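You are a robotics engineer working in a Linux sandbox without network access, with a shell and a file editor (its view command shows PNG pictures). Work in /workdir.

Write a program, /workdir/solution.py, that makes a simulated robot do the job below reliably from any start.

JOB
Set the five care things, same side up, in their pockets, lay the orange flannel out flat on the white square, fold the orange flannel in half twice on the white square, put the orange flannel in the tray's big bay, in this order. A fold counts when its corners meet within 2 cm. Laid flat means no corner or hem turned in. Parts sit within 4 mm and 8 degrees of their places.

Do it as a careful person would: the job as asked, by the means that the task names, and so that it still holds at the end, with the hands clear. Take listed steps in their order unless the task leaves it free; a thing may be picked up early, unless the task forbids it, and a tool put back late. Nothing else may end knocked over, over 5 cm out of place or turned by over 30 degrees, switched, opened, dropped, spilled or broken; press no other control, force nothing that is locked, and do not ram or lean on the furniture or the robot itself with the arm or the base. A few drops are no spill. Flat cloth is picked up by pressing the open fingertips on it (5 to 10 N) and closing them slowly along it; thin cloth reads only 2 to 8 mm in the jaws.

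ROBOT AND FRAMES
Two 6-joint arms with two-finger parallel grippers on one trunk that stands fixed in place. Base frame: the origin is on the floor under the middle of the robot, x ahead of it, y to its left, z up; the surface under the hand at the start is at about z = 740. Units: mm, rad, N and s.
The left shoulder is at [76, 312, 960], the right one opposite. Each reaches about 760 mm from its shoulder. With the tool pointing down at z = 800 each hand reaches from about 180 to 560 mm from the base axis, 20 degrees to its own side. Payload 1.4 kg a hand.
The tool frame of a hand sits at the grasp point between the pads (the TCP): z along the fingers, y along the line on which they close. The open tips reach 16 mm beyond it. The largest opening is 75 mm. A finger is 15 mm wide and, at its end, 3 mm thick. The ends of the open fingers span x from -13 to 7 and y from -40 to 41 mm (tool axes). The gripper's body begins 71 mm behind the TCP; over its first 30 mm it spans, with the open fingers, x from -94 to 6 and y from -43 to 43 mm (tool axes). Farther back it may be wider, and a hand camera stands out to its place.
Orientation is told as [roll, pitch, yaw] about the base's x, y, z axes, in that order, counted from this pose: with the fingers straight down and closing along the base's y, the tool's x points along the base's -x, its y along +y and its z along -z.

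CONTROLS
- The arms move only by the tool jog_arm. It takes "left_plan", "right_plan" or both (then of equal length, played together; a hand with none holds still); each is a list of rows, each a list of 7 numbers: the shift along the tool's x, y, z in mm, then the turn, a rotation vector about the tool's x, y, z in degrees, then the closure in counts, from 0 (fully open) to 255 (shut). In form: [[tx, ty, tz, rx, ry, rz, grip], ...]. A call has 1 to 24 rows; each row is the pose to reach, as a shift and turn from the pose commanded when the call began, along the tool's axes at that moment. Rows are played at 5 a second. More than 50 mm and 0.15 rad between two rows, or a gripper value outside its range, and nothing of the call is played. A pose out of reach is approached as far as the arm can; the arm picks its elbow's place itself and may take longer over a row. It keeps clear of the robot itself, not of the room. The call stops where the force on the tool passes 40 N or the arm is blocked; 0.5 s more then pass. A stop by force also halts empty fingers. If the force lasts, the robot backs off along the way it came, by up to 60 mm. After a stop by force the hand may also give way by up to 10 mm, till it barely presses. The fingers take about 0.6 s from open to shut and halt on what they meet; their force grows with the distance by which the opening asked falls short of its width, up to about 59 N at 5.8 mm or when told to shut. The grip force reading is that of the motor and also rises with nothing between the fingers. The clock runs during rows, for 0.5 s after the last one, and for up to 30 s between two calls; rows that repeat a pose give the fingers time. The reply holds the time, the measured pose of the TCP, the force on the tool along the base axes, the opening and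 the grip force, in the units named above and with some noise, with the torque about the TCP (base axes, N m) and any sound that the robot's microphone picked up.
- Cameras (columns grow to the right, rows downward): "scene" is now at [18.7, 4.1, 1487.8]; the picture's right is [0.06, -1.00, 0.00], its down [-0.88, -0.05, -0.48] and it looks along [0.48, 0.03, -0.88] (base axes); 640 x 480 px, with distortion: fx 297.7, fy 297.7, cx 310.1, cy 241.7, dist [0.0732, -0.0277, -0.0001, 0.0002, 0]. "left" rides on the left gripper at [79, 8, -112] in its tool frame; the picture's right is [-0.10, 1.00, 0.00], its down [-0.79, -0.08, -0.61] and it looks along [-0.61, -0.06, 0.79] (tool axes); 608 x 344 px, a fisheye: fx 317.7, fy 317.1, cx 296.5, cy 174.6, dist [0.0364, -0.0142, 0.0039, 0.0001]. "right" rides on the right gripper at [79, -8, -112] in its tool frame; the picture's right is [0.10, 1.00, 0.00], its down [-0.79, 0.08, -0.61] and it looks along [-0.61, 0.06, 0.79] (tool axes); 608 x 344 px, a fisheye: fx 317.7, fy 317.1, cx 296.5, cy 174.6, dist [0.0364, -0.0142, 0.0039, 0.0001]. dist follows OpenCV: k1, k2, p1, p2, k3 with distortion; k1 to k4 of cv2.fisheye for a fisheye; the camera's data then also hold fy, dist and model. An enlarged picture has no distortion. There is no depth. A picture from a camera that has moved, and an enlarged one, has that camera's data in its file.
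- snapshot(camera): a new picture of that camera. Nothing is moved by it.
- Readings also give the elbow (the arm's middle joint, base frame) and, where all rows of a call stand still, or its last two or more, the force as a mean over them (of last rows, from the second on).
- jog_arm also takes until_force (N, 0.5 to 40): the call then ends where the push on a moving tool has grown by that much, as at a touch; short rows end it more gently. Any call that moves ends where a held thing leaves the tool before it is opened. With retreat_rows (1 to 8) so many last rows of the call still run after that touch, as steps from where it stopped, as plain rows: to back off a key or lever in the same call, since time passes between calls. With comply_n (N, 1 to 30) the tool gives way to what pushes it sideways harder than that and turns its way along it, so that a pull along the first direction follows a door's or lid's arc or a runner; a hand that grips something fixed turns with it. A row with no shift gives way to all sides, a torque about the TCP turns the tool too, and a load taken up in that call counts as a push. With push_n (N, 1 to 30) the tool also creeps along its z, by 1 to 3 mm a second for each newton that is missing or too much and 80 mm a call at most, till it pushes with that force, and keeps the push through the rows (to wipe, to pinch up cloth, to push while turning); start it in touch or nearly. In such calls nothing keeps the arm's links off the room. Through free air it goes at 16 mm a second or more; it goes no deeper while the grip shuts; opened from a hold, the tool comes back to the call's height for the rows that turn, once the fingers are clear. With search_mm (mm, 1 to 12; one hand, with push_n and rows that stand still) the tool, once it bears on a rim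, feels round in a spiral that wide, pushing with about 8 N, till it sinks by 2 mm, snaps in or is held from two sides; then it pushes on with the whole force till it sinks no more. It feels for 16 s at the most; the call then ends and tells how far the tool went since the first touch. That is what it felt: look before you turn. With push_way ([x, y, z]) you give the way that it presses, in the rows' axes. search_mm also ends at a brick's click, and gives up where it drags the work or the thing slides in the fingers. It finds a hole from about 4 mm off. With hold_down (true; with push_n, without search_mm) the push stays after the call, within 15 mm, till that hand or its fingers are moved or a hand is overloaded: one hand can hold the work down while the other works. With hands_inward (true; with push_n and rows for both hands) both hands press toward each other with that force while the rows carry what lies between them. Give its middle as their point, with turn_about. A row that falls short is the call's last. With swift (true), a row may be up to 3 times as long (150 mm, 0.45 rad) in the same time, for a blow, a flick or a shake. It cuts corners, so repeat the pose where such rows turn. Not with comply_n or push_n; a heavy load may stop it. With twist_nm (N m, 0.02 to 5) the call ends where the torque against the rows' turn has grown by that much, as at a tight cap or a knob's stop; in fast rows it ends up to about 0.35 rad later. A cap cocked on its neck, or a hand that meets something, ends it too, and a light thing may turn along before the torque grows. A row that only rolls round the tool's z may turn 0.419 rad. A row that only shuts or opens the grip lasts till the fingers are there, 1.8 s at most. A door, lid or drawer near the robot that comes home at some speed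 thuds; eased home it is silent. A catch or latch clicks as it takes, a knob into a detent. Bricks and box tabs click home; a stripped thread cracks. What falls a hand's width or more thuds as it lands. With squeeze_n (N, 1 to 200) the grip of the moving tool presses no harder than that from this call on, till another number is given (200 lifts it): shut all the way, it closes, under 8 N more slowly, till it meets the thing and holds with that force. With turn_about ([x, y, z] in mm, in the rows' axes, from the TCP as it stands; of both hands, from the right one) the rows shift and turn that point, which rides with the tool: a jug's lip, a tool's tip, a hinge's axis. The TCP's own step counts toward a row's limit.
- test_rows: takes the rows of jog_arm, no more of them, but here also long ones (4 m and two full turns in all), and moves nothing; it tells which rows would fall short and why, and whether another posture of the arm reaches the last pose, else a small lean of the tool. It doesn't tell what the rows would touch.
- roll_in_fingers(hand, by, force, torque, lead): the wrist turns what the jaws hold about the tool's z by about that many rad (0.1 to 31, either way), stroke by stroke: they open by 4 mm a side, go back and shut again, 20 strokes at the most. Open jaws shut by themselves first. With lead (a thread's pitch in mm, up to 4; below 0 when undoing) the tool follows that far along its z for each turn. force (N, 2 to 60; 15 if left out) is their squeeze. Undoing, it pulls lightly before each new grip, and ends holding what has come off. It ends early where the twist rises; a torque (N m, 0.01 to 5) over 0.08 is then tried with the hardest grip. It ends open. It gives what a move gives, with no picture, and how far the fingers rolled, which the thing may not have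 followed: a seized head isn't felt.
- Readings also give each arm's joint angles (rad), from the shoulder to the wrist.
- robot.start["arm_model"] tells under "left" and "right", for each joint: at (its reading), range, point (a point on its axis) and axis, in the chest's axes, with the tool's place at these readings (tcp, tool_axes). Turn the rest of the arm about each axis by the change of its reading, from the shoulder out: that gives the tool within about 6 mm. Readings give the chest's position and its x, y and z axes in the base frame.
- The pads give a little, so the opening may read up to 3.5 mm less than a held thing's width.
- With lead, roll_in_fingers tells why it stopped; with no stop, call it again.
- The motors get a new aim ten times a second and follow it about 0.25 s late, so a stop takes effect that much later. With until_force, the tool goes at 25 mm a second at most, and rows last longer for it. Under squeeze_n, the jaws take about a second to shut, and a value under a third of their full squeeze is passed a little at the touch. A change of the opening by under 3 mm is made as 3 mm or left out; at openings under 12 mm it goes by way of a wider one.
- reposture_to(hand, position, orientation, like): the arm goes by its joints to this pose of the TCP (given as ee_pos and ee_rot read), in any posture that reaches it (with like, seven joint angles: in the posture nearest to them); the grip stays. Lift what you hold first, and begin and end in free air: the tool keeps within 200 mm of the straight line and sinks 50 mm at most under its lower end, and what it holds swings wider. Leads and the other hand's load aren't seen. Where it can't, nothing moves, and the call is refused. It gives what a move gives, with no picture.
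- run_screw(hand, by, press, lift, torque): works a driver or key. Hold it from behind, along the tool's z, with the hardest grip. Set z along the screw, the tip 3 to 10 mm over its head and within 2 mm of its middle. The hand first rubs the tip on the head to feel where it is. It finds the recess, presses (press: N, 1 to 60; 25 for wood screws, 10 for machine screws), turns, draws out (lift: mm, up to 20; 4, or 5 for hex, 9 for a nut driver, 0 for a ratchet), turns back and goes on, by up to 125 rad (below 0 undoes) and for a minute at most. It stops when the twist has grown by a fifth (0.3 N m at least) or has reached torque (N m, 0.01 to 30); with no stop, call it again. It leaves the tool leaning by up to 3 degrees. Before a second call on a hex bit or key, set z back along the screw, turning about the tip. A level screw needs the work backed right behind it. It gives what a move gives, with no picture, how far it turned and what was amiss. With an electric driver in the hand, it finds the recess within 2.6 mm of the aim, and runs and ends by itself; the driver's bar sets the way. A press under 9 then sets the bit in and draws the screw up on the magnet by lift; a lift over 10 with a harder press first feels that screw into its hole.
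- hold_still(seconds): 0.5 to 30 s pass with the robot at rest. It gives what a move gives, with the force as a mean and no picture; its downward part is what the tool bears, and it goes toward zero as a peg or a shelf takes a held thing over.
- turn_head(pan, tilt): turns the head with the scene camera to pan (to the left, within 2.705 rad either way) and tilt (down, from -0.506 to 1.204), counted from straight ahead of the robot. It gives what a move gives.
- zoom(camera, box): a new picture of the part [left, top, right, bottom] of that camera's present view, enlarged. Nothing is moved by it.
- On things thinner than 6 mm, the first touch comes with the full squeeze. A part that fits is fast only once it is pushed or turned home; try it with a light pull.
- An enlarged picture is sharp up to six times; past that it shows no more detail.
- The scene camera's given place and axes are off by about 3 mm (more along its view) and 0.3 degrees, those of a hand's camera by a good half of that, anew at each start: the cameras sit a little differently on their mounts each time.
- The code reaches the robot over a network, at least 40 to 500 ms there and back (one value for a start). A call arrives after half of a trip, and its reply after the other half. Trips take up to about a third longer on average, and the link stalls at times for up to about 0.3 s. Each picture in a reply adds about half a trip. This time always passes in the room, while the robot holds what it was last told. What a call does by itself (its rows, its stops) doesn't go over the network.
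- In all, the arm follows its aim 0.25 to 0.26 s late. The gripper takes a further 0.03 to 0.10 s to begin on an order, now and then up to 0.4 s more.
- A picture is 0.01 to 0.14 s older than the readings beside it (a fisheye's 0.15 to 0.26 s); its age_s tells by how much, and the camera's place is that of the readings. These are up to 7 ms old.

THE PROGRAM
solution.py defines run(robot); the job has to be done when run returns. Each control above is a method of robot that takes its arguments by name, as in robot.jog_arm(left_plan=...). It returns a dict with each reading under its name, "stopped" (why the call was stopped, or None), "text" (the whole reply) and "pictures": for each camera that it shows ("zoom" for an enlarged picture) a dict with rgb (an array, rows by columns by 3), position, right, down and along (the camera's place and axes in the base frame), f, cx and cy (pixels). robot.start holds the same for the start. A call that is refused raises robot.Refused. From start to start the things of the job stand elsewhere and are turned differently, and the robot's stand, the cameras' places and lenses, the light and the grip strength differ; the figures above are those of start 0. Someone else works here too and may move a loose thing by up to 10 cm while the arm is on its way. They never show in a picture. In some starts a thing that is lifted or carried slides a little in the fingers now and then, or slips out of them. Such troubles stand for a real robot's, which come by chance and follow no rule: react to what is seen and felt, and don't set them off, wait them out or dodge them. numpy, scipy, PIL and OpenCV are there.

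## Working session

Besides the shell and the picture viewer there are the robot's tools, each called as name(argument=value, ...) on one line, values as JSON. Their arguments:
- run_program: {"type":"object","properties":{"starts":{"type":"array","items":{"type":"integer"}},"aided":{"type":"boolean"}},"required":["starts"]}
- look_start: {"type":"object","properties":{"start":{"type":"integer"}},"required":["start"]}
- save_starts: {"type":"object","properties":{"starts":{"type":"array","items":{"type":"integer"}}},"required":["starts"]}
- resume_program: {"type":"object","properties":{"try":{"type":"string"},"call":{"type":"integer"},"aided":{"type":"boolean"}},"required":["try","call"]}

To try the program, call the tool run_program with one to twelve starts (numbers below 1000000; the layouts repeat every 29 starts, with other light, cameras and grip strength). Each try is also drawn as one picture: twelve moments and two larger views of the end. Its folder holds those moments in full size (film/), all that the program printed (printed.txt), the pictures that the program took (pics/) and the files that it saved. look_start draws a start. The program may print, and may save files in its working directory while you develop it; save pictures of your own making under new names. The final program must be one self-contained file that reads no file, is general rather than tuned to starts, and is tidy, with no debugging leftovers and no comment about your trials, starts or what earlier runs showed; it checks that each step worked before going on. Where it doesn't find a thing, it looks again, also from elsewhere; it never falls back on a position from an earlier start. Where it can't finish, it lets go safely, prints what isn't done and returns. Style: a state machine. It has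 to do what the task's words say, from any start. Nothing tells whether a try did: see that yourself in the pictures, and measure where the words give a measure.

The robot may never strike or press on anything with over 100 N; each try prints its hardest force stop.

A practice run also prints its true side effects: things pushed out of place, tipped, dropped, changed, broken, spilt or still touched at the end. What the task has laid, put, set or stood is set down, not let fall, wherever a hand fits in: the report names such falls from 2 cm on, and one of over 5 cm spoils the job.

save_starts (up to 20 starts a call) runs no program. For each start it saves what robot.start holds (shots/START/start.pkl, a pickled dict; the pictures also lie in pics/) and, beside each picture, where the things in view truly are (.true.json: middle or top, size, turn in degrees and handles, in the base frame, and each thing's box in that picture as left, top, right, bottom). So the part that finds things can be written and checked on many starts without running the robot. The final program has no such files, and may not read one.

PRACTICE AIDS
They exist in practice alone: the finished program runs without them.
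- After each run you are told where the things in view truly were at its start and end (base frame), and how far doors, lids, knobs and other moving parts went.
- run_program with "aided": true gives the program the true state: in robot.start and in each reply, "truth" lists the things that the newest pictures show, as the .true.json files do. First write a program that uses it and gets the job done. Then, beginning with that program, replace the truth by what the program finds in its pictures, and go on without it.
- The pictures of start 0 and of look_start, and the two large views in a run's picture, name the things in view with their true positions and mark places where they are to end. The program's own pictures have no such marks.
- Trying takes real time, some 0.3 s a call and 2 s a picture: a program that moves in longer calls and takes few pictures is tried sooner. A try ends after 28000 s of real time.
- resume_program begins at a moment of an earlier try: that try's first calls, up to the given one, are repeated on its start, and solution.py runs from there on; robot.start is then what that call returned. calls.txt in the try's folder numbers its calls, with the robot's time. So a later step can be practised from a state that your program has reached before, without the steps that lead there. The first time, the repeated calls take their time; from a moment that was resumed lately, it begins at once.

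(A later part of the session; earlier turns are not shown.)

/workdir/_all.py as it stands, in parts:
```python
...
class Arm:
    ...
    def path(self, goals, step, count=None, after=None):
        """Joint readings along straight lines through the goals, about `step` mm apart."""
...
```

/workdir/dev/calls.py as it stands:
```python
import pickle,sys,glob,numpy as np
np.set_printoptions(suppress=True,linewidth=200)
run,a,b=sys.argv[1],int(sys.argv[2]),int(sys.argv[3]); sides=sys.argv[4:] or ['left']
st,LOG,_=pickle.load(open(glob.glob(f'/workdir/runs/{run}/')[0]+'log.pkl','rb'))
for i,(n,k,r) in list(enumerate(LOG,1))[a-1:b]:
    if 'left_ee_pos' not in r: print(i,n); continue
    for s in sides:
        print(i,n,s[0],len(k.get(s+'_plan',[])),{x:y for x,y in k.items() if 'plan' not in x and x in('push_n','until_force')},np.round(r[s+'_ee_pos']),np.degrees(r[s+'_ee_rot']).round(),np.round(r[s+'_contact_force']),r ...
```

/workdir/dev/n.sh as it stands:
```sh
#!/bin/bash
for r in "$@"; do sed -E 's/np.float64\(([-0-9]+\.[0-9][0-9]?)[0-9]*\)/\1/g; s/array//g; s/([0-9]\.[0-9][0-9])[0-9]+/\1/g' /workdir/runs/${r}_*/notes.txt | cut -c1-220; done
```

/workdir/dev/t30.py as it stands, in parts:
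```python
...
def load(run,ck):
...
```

View /workdir/v/o.png

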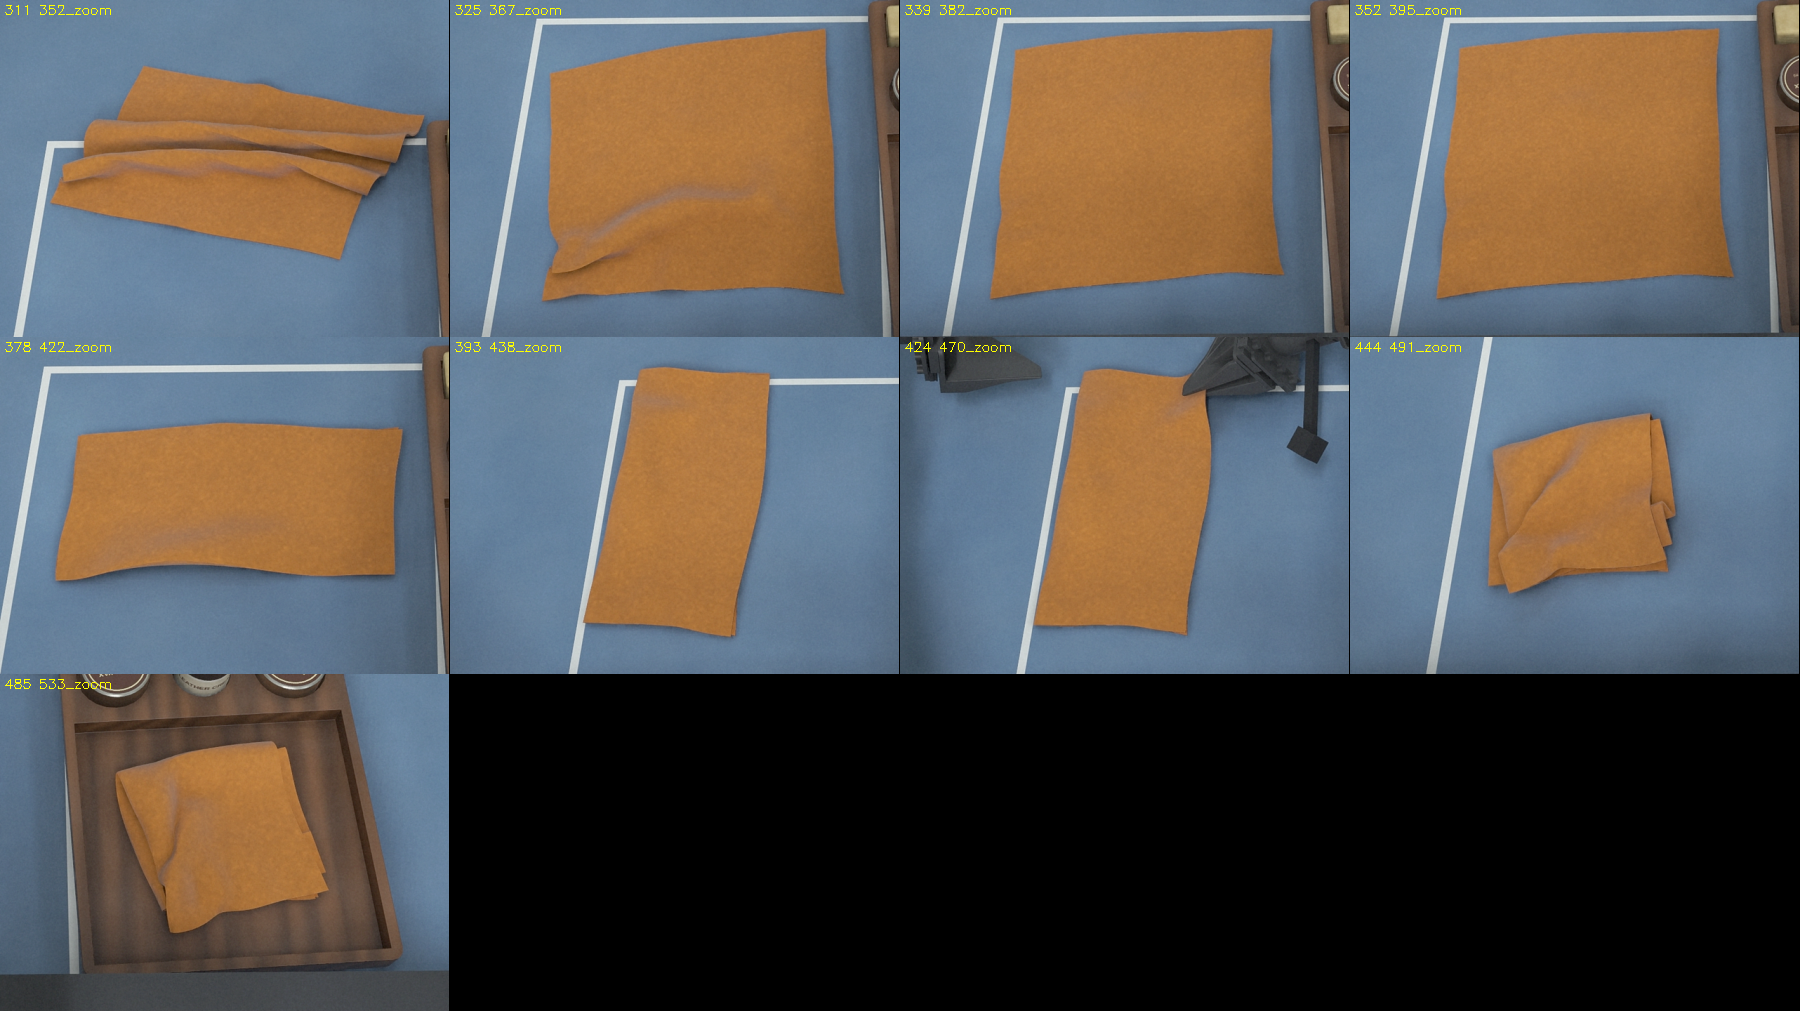

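```bash
cd /workdir && dev/n.sh 161 | cut -c1-230 | awk -F'[][]' '$2>=392' | grep -v "settle\|pocket\|pressed"; python3 dev/hp.py 161_start149 394 445 right >/dev/null 2>&1 || python3 dev/hp.py 161 394 445 right; cp v/o.png v/o1.png; cat dev/hp.py | head -20
```

```text
[393] flannel [[252.0, 164.0], [509.0, 155.0], [515.0, 276.0], [265.0, 290.0]] [-5, 131, 1, 126, 71, 77] 179 
[393] STATE fold_again 852.6
[396] sight left [1.92, 0.1, 2.63] [-0.5, 0.36, -0.09] 0.71 486
[399] borne [-1.52, 0.86, 3.67] [-0.03, -0.16, 0.07]
[400] borne [-2.8, 1.2, 7.3] [0.01, -0.18, 0.05]
[401] borne [-2.5, 2.3, 8.7] [-0.04, -0.31, 0.06]
[402] borne [-3.0, 1.6, 11.1] [-0.05, -0.38, 0.07]
[403] borne [-3.9, 2.2, 13.0] [-0.02, -0.4, 0.07]
[405] gathered 47.7 [470.14, 179.34, 734.31] [3.0, 1.5, 12.2] None
[409] opening 8.0 10.09 [-14.0, -14.0, 2.0, 2.0, 2.0, 2.0, 2.0, 2.5, 4.0, 6.0, 9.5, 11.0, 9.5, 4.0, 1.0, 0.0, -0.5, -0.5, -1.0] 21.51
[410] slid None 5.36 -0.13 -1.15 [-2.29, -1.94, 2.62]
[411] slid None 5.36 -0.8 -4.2 [-1.57, -5.38, 5.44]
[411] borne [2.11, 1.8, 11.7] [-0.04, 0.15, -0.05]
[412] borne [2.9, 1.8, 11.1] [-0.03, 0.17, -0.03]
[413] borne [1.7, 1.6, 12.7] [-0.03, 0.14, 0.02]
[414] borne [1.0, 1.4, 14.3] [0.0, 0.18, 0.0]
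[415] gathered 60.1 [470.09, 179.42, 734.25] [-5.2, 2.4, 16.8] None
[416] slid None 5.36 -0.57 -2.31 [-2.25, -5.25, 3.79]
[419] slid None 5.36 2.8 2.63 [-4.93, -2.5, 3.77]
[421] shut right 2.5 51.2 None
[424] flannel [[259.0, 160.0], [498.0, 165.0], [519.0, 279.0], [269.0, 288.0]] [13, 135, 2, 124, 71, 96] 177 
[428] slid None -8.24 -1.1 -0.53 [0.96, 4.59, 2.66]
[430] shut left 2.5 51.4 None
[431] flaps 125.94 10.19 [25.91, 11.96] true [[-480.0, -207.0], [-480.0, -207.0], [-480.0, -207.0], [-480.0, -207.0]]
[431] page right 0.0 0.0 0
[431] page right 0.0 0.0 0.1
[431] page left 0.05 0.0 0
[431] page left 0.4 0.9 0.1
[433] beneath 0.0 2.5
[435] held [-3.65, -4.59, -1.54] [0.0, 13.19, -5.08]
[437] STATE examine 951.2
[444] flannel [[260.0, 134.0], [383.0, 149.0], [353.0, 265.0], [251.0, 261.0]] [129, 132, 150, 125, 196, 183] 124 
[444] STATE stow 967.6
[444] checkpoint stow 444
[445] tray [348.04, -136.38] 2.91 0.68
[445] tow -0.05 3
[448] sight left [2.14, -1.46, 2.8] [-0.02, 0.17, -0.15] 0.7 520
[451] borne [-0.68, 1.04, 4.5] [0.02, 0.13, -0.02]
[452] borne [-0.4, -0.3, 4.2] [0.02, 0.13, 0.04]
[453] borne [0.8, 2.9, 12.0] [-0.04, 0.43, -0.1]
[454] borne [-0.1, 3.8, 13.9] [-0.03, 0.42, -0.13]
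[455] borne [-0.6, 3.8, 15.9] [-0.05, 0.48, -0.13]
[456] gathered 47.5 [305.82, 157.06, 740.51] [-4.9, 1.8, 14.8] None
[460] opening 0.0 7.27 [0.0, -0.5, -0.5, 0.0, 1.5, 1.5, 2.5, 3.5, 5.5, 8.5, 7.5, 3.5, 1.5, 0.0, 0.5, 0.5, 0.0, 0.0, -0.5] 27.1
[461] slid None 6.23 1.2 -2.0 [1.01, -4.03, 3.61]
[462] slid None 6.23 -1.19 -2.47 [0.65, -9.17, 4.29]
[462] borne [-2.98, 2.91, 11.85] [-0.38, 0.09, 0.16]
[463] borne [-3.6, 3.5, 12.3] [-0.36, 0.1, 0.14]
[464] borne [-3.2, 2.6, 16.5] [-0.18, 0.04, 0.08]
[465] gathered 60.1 [309.49, 155.84, 741.05] [1.8, 3.8, 13.6] None
[466] slid None 6.23 -1.77 -2.12 [0.06, -11.12, 5.15]
[469] slid None 6.23 3.5 -10.44 [4.08, -2.23, 3.1]
[471] shut right 4.6 47.5 None
[475] beneath 0.09 4.4
[479] held [0.33, -10.84, -3.05]
[480] towed [-0.1, 1.76, 2.3] [-0.37, 2.5, 5.57]
[481] STATE examine 1050.5
[485] flannel [[244.0, -215.0], [358.0, -196.0], [335.0, -65.0], [213.0, -99.0]] [136, 119, 125, 133, 181, 182] 127 
[485] STATE check_bay 1054.9
[486] tray [348.02, -136.43] 2.92 0.69
[486] out of bay [0.0, 0.0, 0.0]
[486] STATE look 1054.9
[488] tray [348.02, -136.43] 2.92 0.69
[488] STATE plan 1054.9
[488] STATE finish 1054.9
import sys,glob,pickle,os,cv2,numpy as np
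# hp.py run first last [cam]: crops of all hand pictures between calls
run,a,b=sys.argv[1],int(sys.argv[2]),int(sys.argv[3]); cam=(sys.argv[4:] or ['right'])[0]; d=sorted(glob.glob(f'/workdir/runs/{run}*/'))[0]
st,LOG,_=pickle.load(open(d+'log.pkl','rb'))
fs=[f for f in sorted(glob.glob(d+'pics/*.png'),key=lambda f:int(os.path.basename(f).split('_')[0])) if not os.path.basename(f).startswith('000_')]
calls=[i for i,(nm,k,r) in enumerate(LOG,1) for c in (r.get('pictures') or {})]; fs=fs[len(fs)-len(calls):]; ims=[]
for c,f in zip(calls,fs):
    if a<=c<=b and cam in f:
        im=np.clip(255*(cv2.resize(cv2.imread(f)[50:215,140:360],(400,300),interpolation=cv2.INTER_CUBIC)/255.)**.7,0,255).astype(np.uint8); cv2.putText(im,str(c),(4,16),0,.6,(0,255,255),2); ims.append(im)
n=4
while len(ims)%n: ims.append(ims[0]*0)
cv2.imwrite('/workdir/v/o.png',np.vstack([np.hstack(ims[i:i+n]) for i in range(0,len(ims),n)]))
```

View /workdir/v/o1.png

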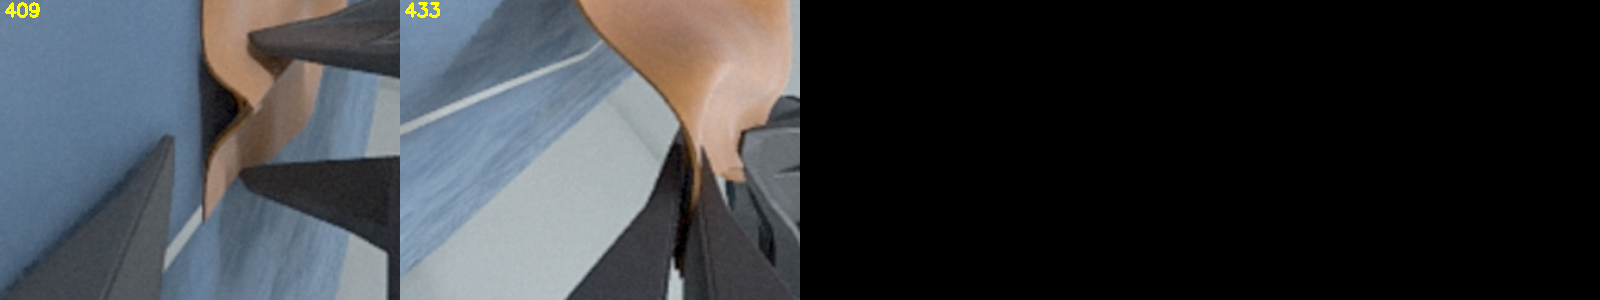

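```bash
cd /workdir && python3 - <<'E'
import cv2,glob,numpy as np
d='runs/161_start149/pics/'
a=cv2.imread(d+'491_zoom.png');b=cv2.imread(d+'533_zoom.png');c=cv2.imread(d+'470_zoom.png');print(a.shape)
f=lambda im:cv2.resize(im,(800,600),interpolation=cv2.INTER_CUBIC)
h,w=a.shape[:2]
cv2.imwrite('v/o.png',np.hstack([f(a[int(h*.2):int(h*.8),int(w*.22):int(w*.82)]),f(b[int(h*.15):int(h*.85),int(w*.15):int(w*.85)])]))
E
python3 dev/calls.py 161_start149 430 438 right | cut -c1-250;  python3 dev/calls.py 161_start149 430 438 left | cut -c1-250
```

```text
(480, 640, 3)
430 jog_arm r 0 {} [497. 181. 757.] [63. -1. -4.] [-1.  0.  3.] 2.5 
431 jog_arm r 0 {} [496. 182. 757.] [63. -1. -4.] [-0.  1.  1.] 2.5 
432 jog_arm r 15 {} [456. 180. 809.] [ 65. -42.  12.] [ 3.  3. -1.] 2.5 
433 snapshot
434 jog_arm r 24 {} [350. 175. 831.] [-62. -60. 151.] [ 1.  4. -0.] 2.5 
435 jog_arm r 23 {} [295. 176. 767.] [ -63.    2. -179.] [-0.  0.  3.] 2.5 
436 jog_arm r 4 {} [288. 176. 771.] [ -64.    2. -177.] [ 0.  9. -1.] 2.5 
437 jog_arm r 10 {} [291. 130. 800.] [ -61.    1. -179.] [ 0.  1. -0.] 23.1 
438 jog_arm r 24 {} [ 450. -419.  857.] [-11. -19.  38.] [ 1. -0. -1.] 23.1 
430 jog_arm l 3 {} [511. 264. 746.] [-60.   2.  14.] [-2. -1.  0.] 2.5 
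431 jog_arm l 4 {} [511. 270. 749.] [-60.   3.  14.] [-2. -3.  0.] 2.5 
432 jog_arm l 15 {} [460. 269. 808.] [-64. -38.  -5.] [ 1. -1. -2.] 2.5 
433 snapshot
434 jog_arm l 24 {} [344. 264. 832.] [ 20. -68. -94.] [ 1. -3. -2.] 2.5 
435 jog_arm l 23 {} [285. 256. 760.] [  26.  -31. -115.] [-1. -4.  4.] 2.5 
436 jog_arm l 4 {} [278. 263. 765.] [  25.  -33. -115.] [ 0. -9. -0.] 2.5 
437 jog_arm l 10 {} [271. 305. 813.] [  19.  -30. -104.] [ 0. -1. -0.] 23.1 
438 jog_arm l 0 {} [270. 305. 813.] [  18.  -30. -103.] [-1. -1.  0.] 23.1 
```

View /workdir/v/o.png

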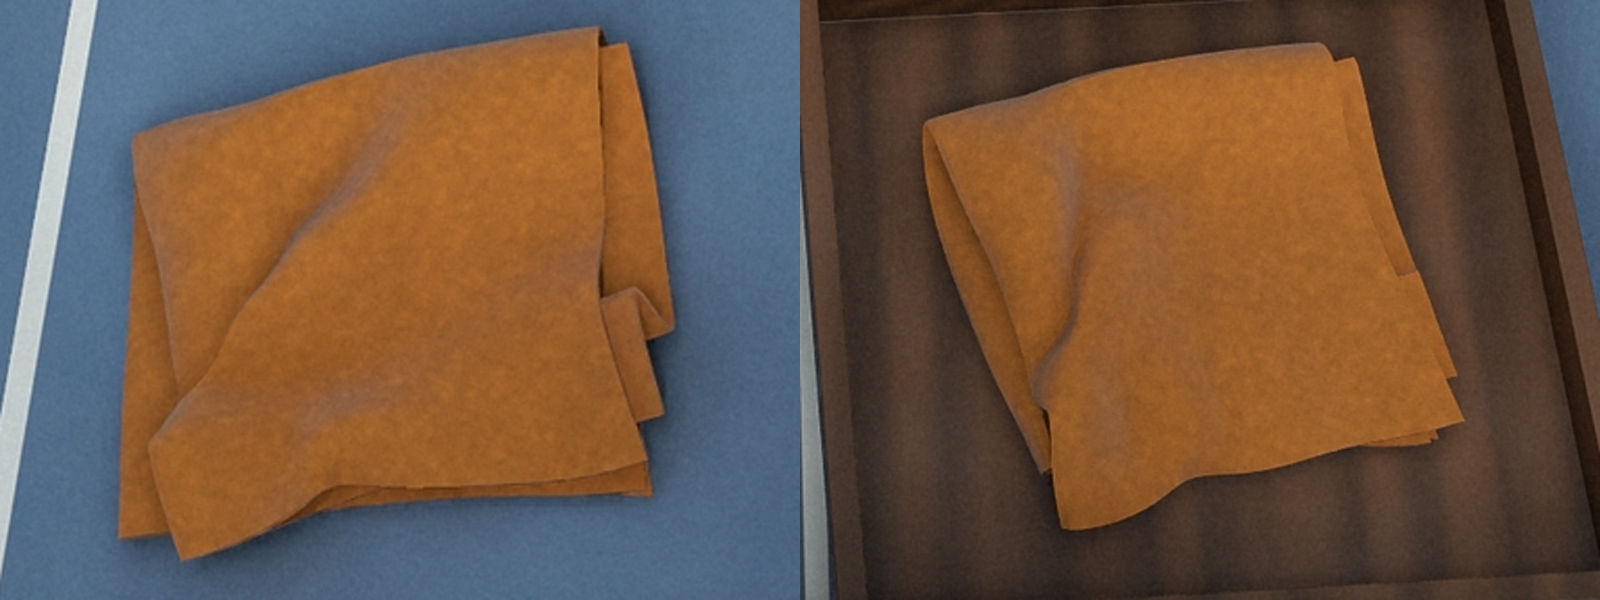

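```bash
cd /workdir && ls runs/161_start149/pics | awk -F_ '$1>=438 && $1<=492' | tr '\n' ' '; python3 - <<'E'
import cv2,glob,numpy as np
d='runs/161_start149/pics/'
fs=sorted(f for f in glob.glob(d+'*right.png') if 470<int(f.split('/')[-1].split('_')[0])<491)
c=cv2.imread(d+'470_zoom.png');b=cv2.imread(d+'438_zoom.png');r=cv2.imread(fs[0])
f=lambda im:np.clip(255*(cv2.resize(im,(600,600),interpolation=cv2.INTER_CUBIC)/255.)**.8,0,255).astype(np.uint8)
cv2.imwrite('v/o.png',np.hstack([f(b[20:220,290:490]),f(c[20:220,290:490]),f(r[60:200,200:340])]))
E
```

```text
438_zoom.json 438_zoom.png 441_left.json 441_left.png 454_right.json 454_right.png 469_scene.json 469_scene.png 470_zoom.json 470_zoom.png 479_right.json 479_right.png 490_scene.json 490_scene.png 491_zoom.json 491_zoom.png 492_zoom.json 492_zoom.png 
```

View /workdir/v/o.png

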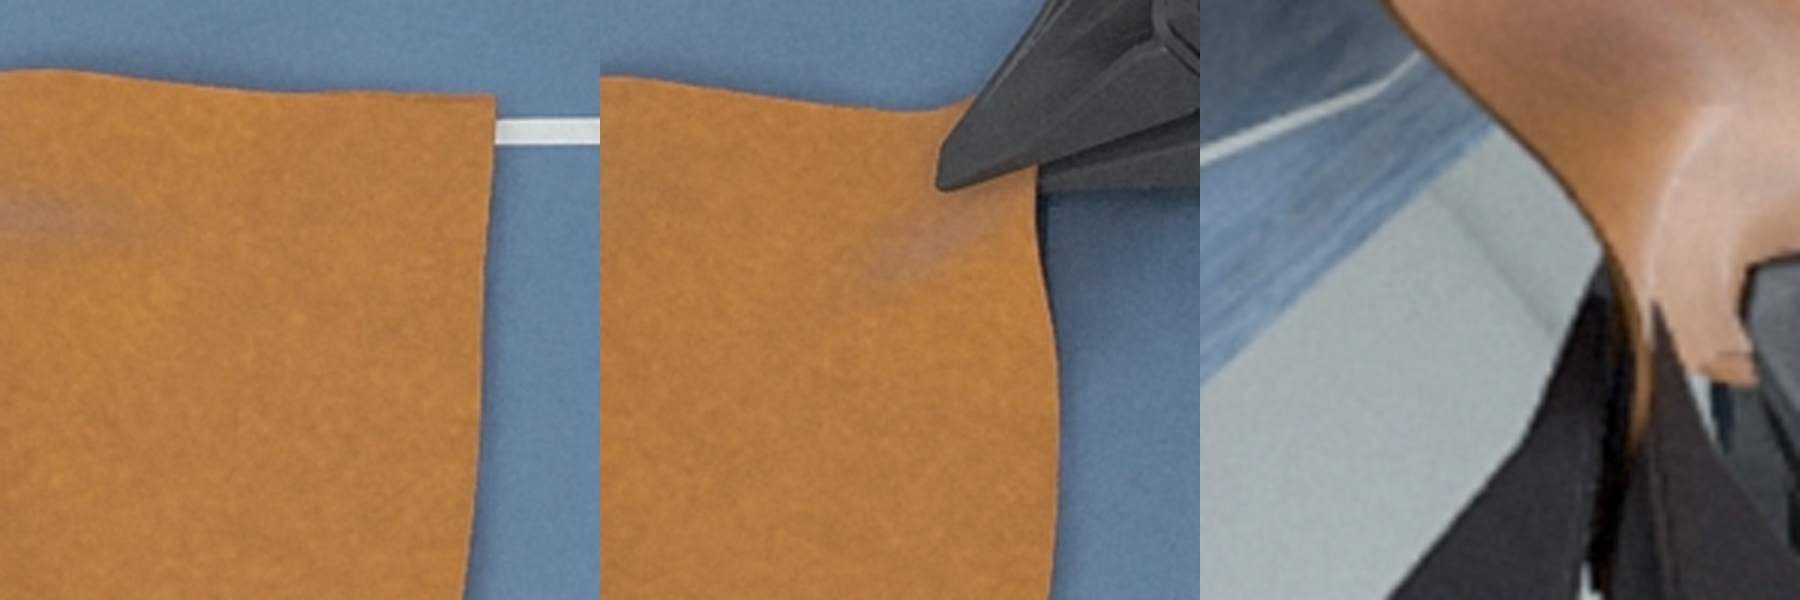

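```bash
cd /workdir && grep -n "def true_cloth" -A12 dev/log0.py; for r in runs/1[345]*; do [ -f $r/notes.txt ] && grep -q "flaps" $r/notes.txt && { echo $r; grep -E "flaps|held|flannel .* 1[123][0-9] " $r/notes.txt | cut -c1-330; }; done | tail -60
```

```text
38:def true_cloth():
39-    t=last_truth(); c=[x for x in t or [] if 'orange' in x['name'] and 'own_corners' in x]
40-    if not c: return ''
41-    C=np.array(c[0]['own_corners']); g=lambda i,j:(C[j]-C[i])[:2].round().astype(int).tolist()
42-    if np.linalg.norm(C[0]-C[2])<90: return f'TRUE2 max {max(np.linalg.norm(a-b) for a in C for b in C):.0f} rel {g(0,1)} {g(0,2)} {g(0,3)} at {C[0].round().tolist()}'
43-    if np.linalg.norm(C[0]-C[1])<70: return f'TRUE1 gaps {g(0,1)} {g(3,2)} at {C[[0,3]].round().tolist()}'
44-    return 'TRUE '+str(C[:,:2].round().astype(int).tolist())
45-JOB=[]; BASE=[0]
46-def checkpoint(name):
47-    job=JOB[0]; robot=job.link.robot; job.link.robot=None
48-    import sys,types
49-    class P(pickle.Pickler):
50-        def persistent_id(s,o):
[423] flaps 125.49 6.72 [22.16, 14.14] true [[-228.0, -22.0], [-226.0, -23.0], [27.0, -18.0], [26.0, -18.0]]
[428] held [1.3, -1.76, 3.99] [-3.76, 9.38, -5.7] [0.85, 2.21, 11.26] [3.32, -5.53, 11.93]
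[437] flannel [[268.0, 52.0], [397.0, 61.0], [367.0, 184.0], [259.0, 174.0]] [122, 125, 143, 129, 191, 177] 126 TRUE2 max 14 rel [0, -1] [-11, 5] [-10, 9] at [275.0, 43.0, 741.0]
[448] flannel [[275.0, 108.0], [392.0, 144.0], [377.0, 245.0], [254.0, 229.0]] [130, 150, 128, 129, 186, 195] 119 TRUE2 max 14 rel [-1, 0] [7, 12] [9, 10] at [245.0, 215.0, 741.0]
[458] flannel [[365.0, -12.0], [491.0, 11.0], [484.0, 113.0], [360.0, 112.0]] [124, 149, 127, 128, 184, 191] 122 TRUE2 max 14 rel [0, -1] [8, 10] [9, 8] at [348.0, 99.0, 741.0]
[468] flannel [[248.0, -8.0], [373.0, 7.0], [370.0, 116.0], [244.0, 114.0]] [126, 144, 127, 129, 183, 189] 123 TRUE2 max 14 rel [0, 0] [7, 11] [8, 10] at [234.0, 101.0, 741.0]
[477] flannel [[371.0, -35.0], [491.0, 4.0], [467.0, 111.0], [344.0, 86.0]] [125, 143, 127, 128, 182, 188] 122 TRUE2 max 14 rel [-1, -1] [4, 11] [5, 11] at [336.0, 73.0, 741.0]
[486] flannel [[244.0, -11.0], [368.0, 9.0], [357.0, 122.0], [232.0, 111.0]] [126, 139, 127, 130, 182, 187] 122 TRUE2 max 13 rel [0, 0] [6, 11] [6, 11] at [223.0, 97.0, 741.0]
[496] flannel [[383.0, -44.0], [487.0, 16.0], [441.0, 123.0], [329.0, 69.0]] [132, 135, 128, 126, 180, 190] 124 TRUE2 max 13 rel [0, -1] [1, 12] [1, 12] at [324.0, 54.0, 741.0]
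[505] flannel [[386.0, -45.0], [491.0, 19.0], [441.0, 123.0], [331.0, 68.0]] [129, 136, 129, 126, 179, 189] 124 TRUE2 max 13 rel [-1, -1] [1, 12] [1, 12] at [326.0, 53.0, 741.0]
[515] flannel [[389.0, -46.0], [494.0, 16.0], [443.0, 123.0], [334.0, 67.0]] [130, 134, 129, 127, 179, 189] 125 TRUE2 max 13 rel [0, 0] [2, 12] [1, 12] at [328.0, 51.0, 741.0]
[524] flannel [[389.0, -46.0], [494.0, 17.0], [443.0, 123.0], [334.0, 66.0]] [130, 134, 129, 127, 179, 190] 125 TRUE2 max 12 rel [0, -1] [1, 11] [1, 11] at [329.0, 51.0, 741.0]
[533] flannel [[390.0, -47.0], [496.0, 19.0], [443.0, 123.0], [335.0, 65.0]] [128, 136, 129, 127, 178, 189] 125 TRUE2 max 13 rel [0, 0] [1, 12] [1, 12] at [329.0, 50.0, 741.0]
[543] flannel [[392.0, -47.0], [495.0, 17.0], [443.0, 123.0], [335.0, 65.0]] [131, 133, 129, 126, 178, 189] 125 TRUE2 max 13 rel [0, 0] [1, 12] [1, 12] at [329.0, 50.0, 741.0]
[553] flannel [[398.0, -48.0], [499.0, 20.0], [444.0, 124.0], [337.0, 63.0]] [131, 134, 129, 125, 179, 189] 125 TRUE2 max 13 rel [0, -1] [1, 12] [0, 11] at [332.0, 48.0, 741.0]
[562] flannel [[398.0, -48.0], [500.0, 23.0], [443.0, 125.0], [337.0, 62.0]] [129, 135, 128, 126, 178, 189] 125 TRUE2 max 12 rel [0, -1] [0, 11] [0, 10] at [333.0, 48.0, 741.0]
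[571] flannel [[398.0, -48.0], [501.0, 21.0], [444.0, 125.0], [337.0, 62.0]] [128, 134, 128, 126, 178, 187] 125 TRUE2 max 12 rel [0, 0] [0, 12] [0, 11] at [333.0, 47.0, 741.0]
[580] flannel [[398.0, -48.0], [502.0, 20.0], [444.0, 124.0], [337.0, 62.0]] [128, 133, 128, 126, 178, 186] 125 TRUE2 max 12 rel [0, -1] [1, 11] [0, 11] at [333.0, 48.0, 741.0]
[589] flannel [[397.0, -48.0], [503.0, 20.0], [444.0, 124.0], [337.0, 62.0]] [127, 132, 128, 126, 178, 186] 125 TRUE2 max 12 rel [-1, 0] [0, 12] [-1, 11] at [334.0, 48.0, 741.0]
[598] flannel [[396.0, -48.0], [503.0, 18.0], [445.0, 125.0], [338.0, 62.0]] [127, 130, 128, 127, 177, 185] 125 TRUE2 max 12 rel [0, 0] [0, 12] [-1, 11] at [334.0, 48.0, 741.0]
runs/141_start3
[309] pinched 6.4 6.1 stopped in row 13 (right hand): the held thing left the tool; the commanded pose is now the measured one
[424] flaps 125.41 11.21 [23.78, 11.79] true [[-221.0, -21.0], [-220.0, -24.0], [32.0, -13.0], [29.0, -14.0]]
[429] held [0.14, -2.8, 0.41] [-3.76, 7.28, -3.15] [1.21, 1.77, 12.69] [3.24, -2.63, 12.14]
[438] flannel [[279.0, 63.0], [404.0, 74.0], [374.0, 199.0], [262.0, 185.0]] [127, 124, 139, 129, 190, 176] 126 TRUE2 max 8 rel [1, -3] [-2, 1] [-4, 2] at [278.0, 65.0, 741.0]
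[449] flannel [[289.0, 148.0], [414.0, 165.0], [409.0, 278.0], [281.0, 264.0]] [126, 139, 123, 136, 179, 191] 122 TRUE2 max 10 rel [-3, -1] [4, 6] [1, 3] at [283.0, 266.0, 741.0]
[469] flannel [[289.0, 157.0], [404.0, 182.0], [398.0, 303.0], [279.0, 283.0]] [135, 131, 132, 125, 174, 196] 121 TRUE2 max 8 rel [-2, -1] [3, 5] [-1, -2] at [274.0, 279.0, 741.0]
[493] flannel [[348.0, -363.0], [479.0, -371.0], [471.0, -256.0], [343.0, -256.0]] [120, 137, 124, 145, 194, 178] 117 TRUE2 max 80 rel [25, 16] [80, 8] [53, 22] at [389.0, -260.0, 750.0]
runs/148_start128
[283] pinched 13.4 14.3 stopped in row 11 (right hand): the held thing left the tool; the commanded pose is now the measured one
[286] pinched 9.4 10.5 stopped in row 1 (right hand): the held thing left the tool; the commanded pose is now the measured one
[328] pinched 6.5 6.5 stopped in row 12 (right hand): the held thing left the tool; the commanded pose is now the measured one
[401] flaps 124.14 5.7 [26.48, 14.19] true [[-515.0, 23.0], [-515.0, 23.0], [-515.0, 23.0], [-515.0, 23.0]]
[406] held [1.98, -1.04, 4.81] [-2.16, 5.44, -2.07] [0.13, 1.38, 13.11] [2.34, -0.58, 7.8]
[415] flannel [[286.0, 30.0], [417.0, 61.0], [376.0, 174.0], [263.0, 153.0]] [117, 132, 137, 127, 187, 177] 126 
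[446] flannel [[279.0, 32.0], [404.0, 50.0], [379.0, 169.0], [265.0, 162.0]] [126, 131, 137, 121, 187, 177] 127 
[463] gathered 30.9 [314.22, 57.1, 741.91] [-2.6, 3.7, 7.8] stopped in row 6 (left hand): the held thing left the tool; the commanded pose is now the measured one
[472] flannel [[274.0, 33.0], [404.0, 44.0], [379.0, 163.0], [265.0, 159.0]] [122, 131, 138, 126, 190, 176] 123 
[504] flannel [[535.0, -309.0], [652.0, -320.0], [691.0, -226.0], [549.0, -190.0]] [135, 151, 105, 132, 180, 191] 117 
[514] flannel [[540.0, -313.0], [629.0, -335.0], [679.0, -242.0], [550.0, -191.0]] [160, 146, 113, 129, 199, 192] 117 
runs/149_start128
[110] flaps 124.36 1.76 [31.5, 15.38] true [[-211.0, -31.0], [-214.0, -29.0], [34.0, -17.0], [23.0, 5.0]]
[116] held [2.21, -3.44, -0.25] [4.04, 5.47, -2.74]
[127] flannel [[285.0, 57.0], [411.0, 52.0], [405.0, 176.0], [291.0, 181.0]] [126, 128, 138, 128, 187, 180] 124 TRUE2 max 32 rel [-4, 2] [6, 4] [13, 25] at [289.0, 56.0, 741.0]
[170] held [-16.46, 0.03, -6.61]
[177] flannel [[529.0, -317.0], [661.0, -326.0], [663.0, -202.0], [535.0, -199.0]] [119, 128, 123, 134, 179, 178] 123 TRUE2 max 26 rel [-2, 10] [0, 5] [10, -6] at [533.0, -205.0, 750.0]
runs/150_start128
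[57] flaps 124.68 7.48 [32.82, 11.69] true [[-214.0, -33.0], [-218.0, -31.0], [36.0, -19.0], [39.0, -17.0]]
[61] held [2.1, -2.82, 2.27] [1.4, 8.13, -3.83]
[72] flannel [[272.0, 58.0], [400.0, 57.0], [385.0, 186.0], [270.0, 179.0]] [124, 122, 137, 131, 186, 178] 125 TRUE2 max 9 rel [-4, 2] [5, 1] [1, 3] at [277.0, 56.0, 741.0]
[99] flannel [[288.0, 55.0], [407.0, 51.0], [392.0, 178.0], [272.0, 171.0]] [133, 124, 132, 135, 195, 176] 122 TRUE2 max 21 rel [-21, 1] [-13, -3] [-14, -1] at [305.0, 54.0, 755.0]
[131] flannel [[303.0, 43.0], [422.0, 55.0], [392.0, 180.0], [275.0, 160.0]] [132, 123, 133, 132, 193, 175] 123 TRUE2 max 22 rel [-22, -3] [-16, -5] [-16, -3] at [321.0, 46.0, 755.0]
[173] held [-17.65, -0.46, -8.7]
[184] flannel [[523.0, -318.0], [651.0, -320.0], [650.0, -195.0], [526.0, -197.0]] [124, 127, 128, 131, 180, 180] 123 TRUE2 max 30 rel [-5, 29] [-6, 24] [-7, 20] at [526.0, -220.0, 750.0]
runs/159_start116
[81] flaps 124.65 10.63 [28.23, 11.41] true [[-223.0, -37.0], [-223.0, -39.0], [31.0, -29.0], [27.0, -21.0]]
[85] held [-2.97, -6.79, -3.79] [-2.0, 5.99, -1.31]
[94] flannel [[283.0, 106.0], [400.0, 132.0], [364.0, 247.0], [249.0, 221.0]] [131, 131, 134, 132, 193, 181] 127 TRUE2 max 11 rel [-1, -3] [-2, -9] [-6, 1] at [282.0, 110.0, 741.0]
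[127] held [-6.32, -6.51, -1.56]
[133] flannel [[514.0, -240.0], [628.0, -301.0], [684.0, -193.0], [572.0, -126.0]] [122, 130, 122, 124, 180, 172] 133 TRUE2 max 18 rel [-3, 0] [-17, -4] [-13, 0] at [522.0, -234.0, 746.0]
```

```bash
cd /workdir && for s in right left; do python3 dev/calls.py 159_start116 78 88 $s | cut -c1-150; done; grep -E "slid|page" runs/159_start116/notes.txt | head -12 | cut -c1-120; for s in right left; do python3 dev/calls.py 150_start128 56 65 $s | cut -c1-150; done; grep -E "slid|page" runs/150_start128/notes.txt | head -9 | cut -c1-120; python3 - <<'E'
import cv2,glob,numpy as np,os
ims=[]
for r,c in (('159_start116',94),('150_start128',72),('141_start3',438),('141_start22',437)):
    import pickle
    d=f'/workdir/runs/{r}/'; st,LOG,_=pickle.load(open(d+'log.pkl','rb'))
    fs=[f for f in sorted(glob.glob(d+'pics/*.png'),key=lambda f:int(os.path.basename(f).split('_')[0])) if not os.path.basename(f).startswith('000_')]
    calls=[i for i,(nm,k,rr) in enumerate(LOG,1) for cc in (rr.get('pictures') or {})]; fs=fs[len(fs)-len(calls):]
    k=max(i for i,x in enumerate(calls) if x<=c); ims.append(cv2.resize(cv2.imread(fs[k])[60:420,120:520],(450,405)))
cv2.imwrite('/workdir/v/o.png',np.hstack(ims))
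E
```

```text
78 jog_arm r 0 {'push_n': 2} [497. 159. 752.] [63. -3. -3.] [ 0. -0.  4.] 2.5 
79 jog_arm r 0 {} [497. 159. 752.] [63. -3. -3.] [-0. -1.  2.] 2.5 
80 jog_arm r 0 {} [497. 159. 752.] [63. -3. -3.] [-1. -1.  4.] 2.5 
81 jog_arm r 0 {} [497. 160. 752.] [63. -3. -3.] [1. 1. 3.] 2.5 
82 jog_arm r 15 {} [459. 159. 800.] [ 66. -39.  10.] [ 2.  2. -0.] 2.5 
83 snapshot
84 jog_arm r 24 {} [359. 159. 826.] [-59. -58. 149.] [ 2.  2. -1.] 2.4 
85 jog_arm r 23 {} [304. 162. 765.] [ -63.    4. -178.] [-0.  1.  2.] 2.4 
86 jog_arm r 4 {} [298. 158. 765.] [ -63.    4. -177.] [1. 4. 2.] 2.4 
87 jog_arm r 10 {} [299. 114. 790.] [ -61.    3. -178.] [-0.  0. -2.] 20.4 
88 jog_arm r 24 {} [ 443. -425.  854.] [-11. -19.  40.] [ 0. -1. -1.] 20.4 
78 jog_arm l 11 {'push_n': 2} [523. 252. 783.] [-74.   5.  15.] [-0.  4.  3.] 56.8 
79 jog_arm l 9 {} [520. 256. 760.] [-65.   5.  16.] [-1. -1.  0.] 5.5 
80 jog_arm l 3 {} [520. 255. 762.] [-65.   5.  16.] [2. 1. 1.] 2.4 
81 jog_arm l 4 {} [521. 261. 765.] [-64.   5.  15.] [-2. -4.  1.] 2.4 
82 jog_arm l 15 {} [472. 259. 825.] [-70. -36.   1.] [ 1.  0. -2.] 2.4 
83 snapshot
84 jog_arm l 24 {} [355. 252. 848.] [  29.  -73. -102.] [ 0. -1. -0.] 2.5 
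85 jog_arm l 23 {} [290. 242. 767.] [  32.  -40. -117.] [-1. -2.  2.] 2.4 
86 jog_arm l 4 {} [286. 245. 767.] [  32.  -41. -118.] [-0. -4.  2.] 2.4 
87 jog_arm l 10 {} [272. 285. 807.] [  21.  -44. -100.] [-0. -1.  0.] 22.9 
88 jog_arm l 0 {} [266. 282. 807.] [ 19. -45. -99.] [-1. -1. -1.] 22.9 
[64] slid None 4.66 0.39 -0.86 [-2.22, -3.54, 3.46]
[65] slid None 4.66 0.76 -2.49 [-1.82, -4.45, 3.83]
[67] slid None 4.66 0.34 -2.19 [-1.88, -5.59, 4.43]
[70] slid None 4.66 3.33 4.46 [-5.09, -2.36, 4.51]
[78] slid None 1.67 -0.49 -1.15 [0.72, 4.02, 2.04]
[81] page right 0.0 0.0 0
[81] page right 0.0 0.0 0.1
[81] page left 0.0 0.0 0
[81] page left 0.25 0.9 0.1
[110] slid None 5.34 -0.43 0.57 [0.07, -2.52, 3.22]
[111] slid None 5.34 -1.5 0.32 [0.91, -4.21, 4.39]
[113] slid None 5.34 -1.31 -0.85 [1.25, -4.83, 4.26]
56 jog_arm r 0 {} [495.  80. 759.] [64.  0.  0.] [-1. -1.  4.] 2.5 
57 jog_arm r 0 {} [495.  80. 759.] [64.  0.  0.] [-2.  0.  4.] 2.5 
58 jog_arm r 15 {} [456.  77. 806.] [ 64. -41.  18.] [ 2.  3. -1.] 2.5 
59 snapshot
60 jog_arm r 24 {} [360.  74. 824.] [-56. -60. 150.] [ 1.  2. -1.] 2.5 
61 jog_arm r 23 {} [305.  74. 761.] [ -63.   -0. -180.] [-0.  0.  2.] 2.5 
62 jog_arm r 4 {} [307.  74. 763.] [ -63.    0. -180.] [-0.  5. -2.] 2.5 
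63 zoom
64 jog_arm r 10 {} [312.  33. 799.] [-62.  -0. 178.] [ 0.  1. -2.] 20.6 
65 jog_arm r 24 {} [ 357. -504.  881.] [ -1. -16.   7.] [ 1. -1. -1.] 20.6 
56 jog_arm l 3 {} [517. 181. 749.] [-61.   0.   4.] [-2.  0. -0.] 2.5 
57 jog_arm l 4 {} [517. 186. 750.] [-61.   0.   5.] [2. 1. 0.] 2.5 
58 jog_arm l 15 {} [469. 184. 812.] [-65. -40. -13.] [ 3. -0. -2.] 2.5 
59 snapshot
60 jog_arm l 24 {} [355. 178. 837.] [  46.  -69. -134.] [ 1.  0. -2.] 2.5 
61 jog_arm l 23 {} [290. 165. 762.] [  41.  -33. -138.] [-1. -1.  3.] 2.5 
62 jog_arm l 4 {} [293. 170. 762.] [  42.  -34. -139.] [-1. -5.  3.] 2.5 
63 zoom
64 jog_arm l 10 {} [290. 215. 799.] [  36.  -33. -130.] [-1. -1. -1.] 23.1 
65 jog_arm l 0 {} [283. 214. 798.] [  34.  -34. -129.] [ 1.  0. -1.] 23.1 
[31] slid None 4.99 -0.46 -2.13 [-1.95, -2.6, 2.77]
[33] slid None 4.99 -1.98 -1.32 [-0.83, -4.29, 4.48]
[36] slid None 4.99 -2.5 -2.26 [-0.6, -6.31, 4.33]
[40] slid None 4.99 1.82 7.88 [-7.48, -3.09, 3.58]
[53] slid None -2.12 -0.27 -0.25 [1.19, 3.23, 3.11]
[57] page right 0.0 0.0 0
[57] page right 0.0 0.0 0
[57] page left 0.0 0.0 0
[57] page left 0.2 0.8 0.1
```

View /workdir/v/o.png

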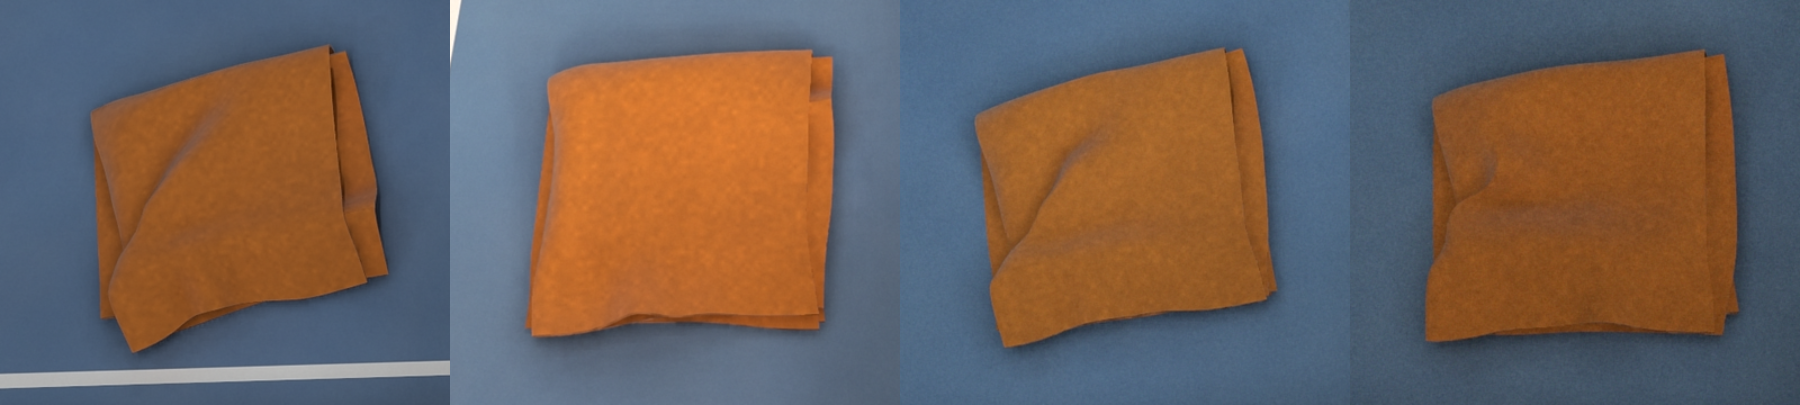

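```bash
cd /workdir && grep -n "def shove" -A32 src/i_hands.py; grep -n "def search_jaws" -A16 src/j_porter.py; grep -n "def sight" -A22 src/i_hands.py; dev/n.sh 161 | awk -F'[][]' '$2>=263 && $2<=312' | grep -E "spot|LEG|TROUBLE|pocket cream" | cut -c1-150
```

```text
105:    def shove(self, drag):
106-        """Lower the fingertips behind something, push it along the table and take them away."""
107-        arm, above = drag.arm, shifted(drag.tool, UP * 30)
108-        arm.grip = counts(drag.opening)
109-        self.travel({arm: above})
110-        arm.settle(above, drag.tool, 3.0, 2)
111-        view = arm.picture()
112-        if drag.thing is None:
113-            self.sight_tray(arm, view)
114-        elif fit_thing(view, drag.thing.kind, drag.thing.T, (6, 6, 4, 0.02, 0.02, 0.15), 7.0)[1] < 0.3:
115-            raise Trouble(f"the {drag.thing.kind.name} is not where it was")
116-        arm.glide(above, drag.tool, until_force=8)
117-        note('behind', arm.tool[:3, 3] - drag.tool[:3, 3], self.link.last['stopped'])  #D
118-        if arm.tool[2, 3] - drag.tool[2, 3] < 7:
119-            arm.move(shifted(drag.tool, drag.shift), step=8, rest=3, lead=arm.offset, until_force=18 if drag.thing else 32)
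120-        note('shoved', arm.tool[:3, 3] - drag.tool[:3, 3] - drag.shift, self.link.last['stopped'], arm.force)  #D
121-        back = -unit(drag.shift) * 9
122-        arm.play([shifted(arm.aim, back + UP * h) for h in (0, 0, 12, 30)])
123-
124-    def sight_tray(self, arm, view):
125-        camera = self.sight(arm, view, Edges())
126-        if camera is None:
127-            raise Trouble("the tray is not where it was")
128-        return camera
129-
130-    def sight(self, arm, view, tape=TAPE, rough=False):
131-        """Measure the camera's pose against the tray and the square, and learn from it.
132-        Gives the measured pose, or None if too little of them was matched."""
133-        table = self.table
134-        hidden = hide_things(view, table.things, 12 if rough else 5)
135-        hidden |= cloth_mask(view, 4)
136-
137-        def model(_, camera):
127:    def search_jaws(self, view, match):
128-        """A clearly better fit for a thing that has slid or turned in the jaws, or None."""
129-        for pivot, slide in itertools.product((0, 0.25, -0.25), ((0, 0, 8), (8, 0, 0), (-8, 0, 0), (0, 0, 15))):
130-            guess = view.tool @ nudged(self.hold, [*slide, 0, pivot, 0], PAD)
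131-            fit = fit_thing(view, self.kind, guess, (5, 1, 5, 0.02, 0.15, 0.03), axes=view.tool[:3, :3])
132-            if fit[1] > max(0.7, match + 0.25):
133-                return fit
134-        return None
135-
136-    def tool_over(self, goal, height):
137-        return goal @ pose(np.eye(3), [0, 0, height]) @ inverse(self.hold)
138-
139-    def aim(self, aside):
140-        """Bring the thing to rest just over its pocket; gives the pose to lower it to."""
141-        goal = shifted(self.look_at_load(), aside)
142-        for _ in range(4):
143-            self.arm.settle(self.tool_over(goal, self.OVER_POCKET), self.tool_over(goal, 0))
124:    def sight_tray(self, arm, view):
125-        camera = self.sight(arm, view, Edges())
126-        if camera is None:
127-            raise Trouble("the tray is not where it was")
128-        return camera
129-
130:    def sight(self, arm, view, tape=TAPE, rough=False):
131-        """Measure the camera's pose against the tray and the square, and learn from it.
132-        Gives the measured pose, or None if too little of them was matched."""
133-        table = self.table
134-        hidden = hide_things(view, table.things, 12 if rough else 5)
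135-        hidden |= cloth_mask(view, 4)
136-
137-        def model(_, camera):
138-            return tape.moved(table.square) + tray_edges(table.tray, camera).moved(table.tray)
139-
140-        def camera(x):
141-            return nudged(view.T, x, view.tool[:3, 3])
142-
143-        spread = np.array([8, 8, 8, 0.06, 0.06, 0.06]) * (1 if rough else 0.4)
144-        reaches = (20, 16, 12) * rough + (10, 7, 5, 4, 3, 2, 1.5, 1, 1)
145-        x, info, share, count = fit_edges([(view, model, hidden)], lambda x, _: (np.eye(4), camera(x)), np.zeros(6),
146-                                          lambda x: x / spread, reaches)
147-        note('sight', arm.side, x[:3], np.degrees(x[3:]), share, count)  #D
148-        if share < (0.55 if len(tape) else 0.4) or count < 60:
149-            return None
150-        measured = camera(x)
151-        arm.learn(view, measured, info)
152-        arm.place(view)
[263] spot cream jar [-5.4, 8.0, 0.3] 0.0 0.13
[263] TROUBLE the cream jar is not where it was
[269] LEG cream jar left 0.0 0 None [462.09, 468.03] [280.0, 60.0] 3.19
[272] spot cream jar [-10.1, 9.9, 0.8] 0.0 0.96
[274] spot cream jar [-10.6, 9.8, 0.5] 0.0 0.93
[289] LEG cream jar right 0.0 0 (66, 0) [279.57, 60.33] [413.96, -133.09] 0.0
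[292] spot cream jar [1.9, 4.2, 0.6] 0.0 0.91
[295] spot cream jar [1.7, 4.2, 0.6] 0.0 0.95
[309] pocket cream jar 0.92 0.0 0.91
```

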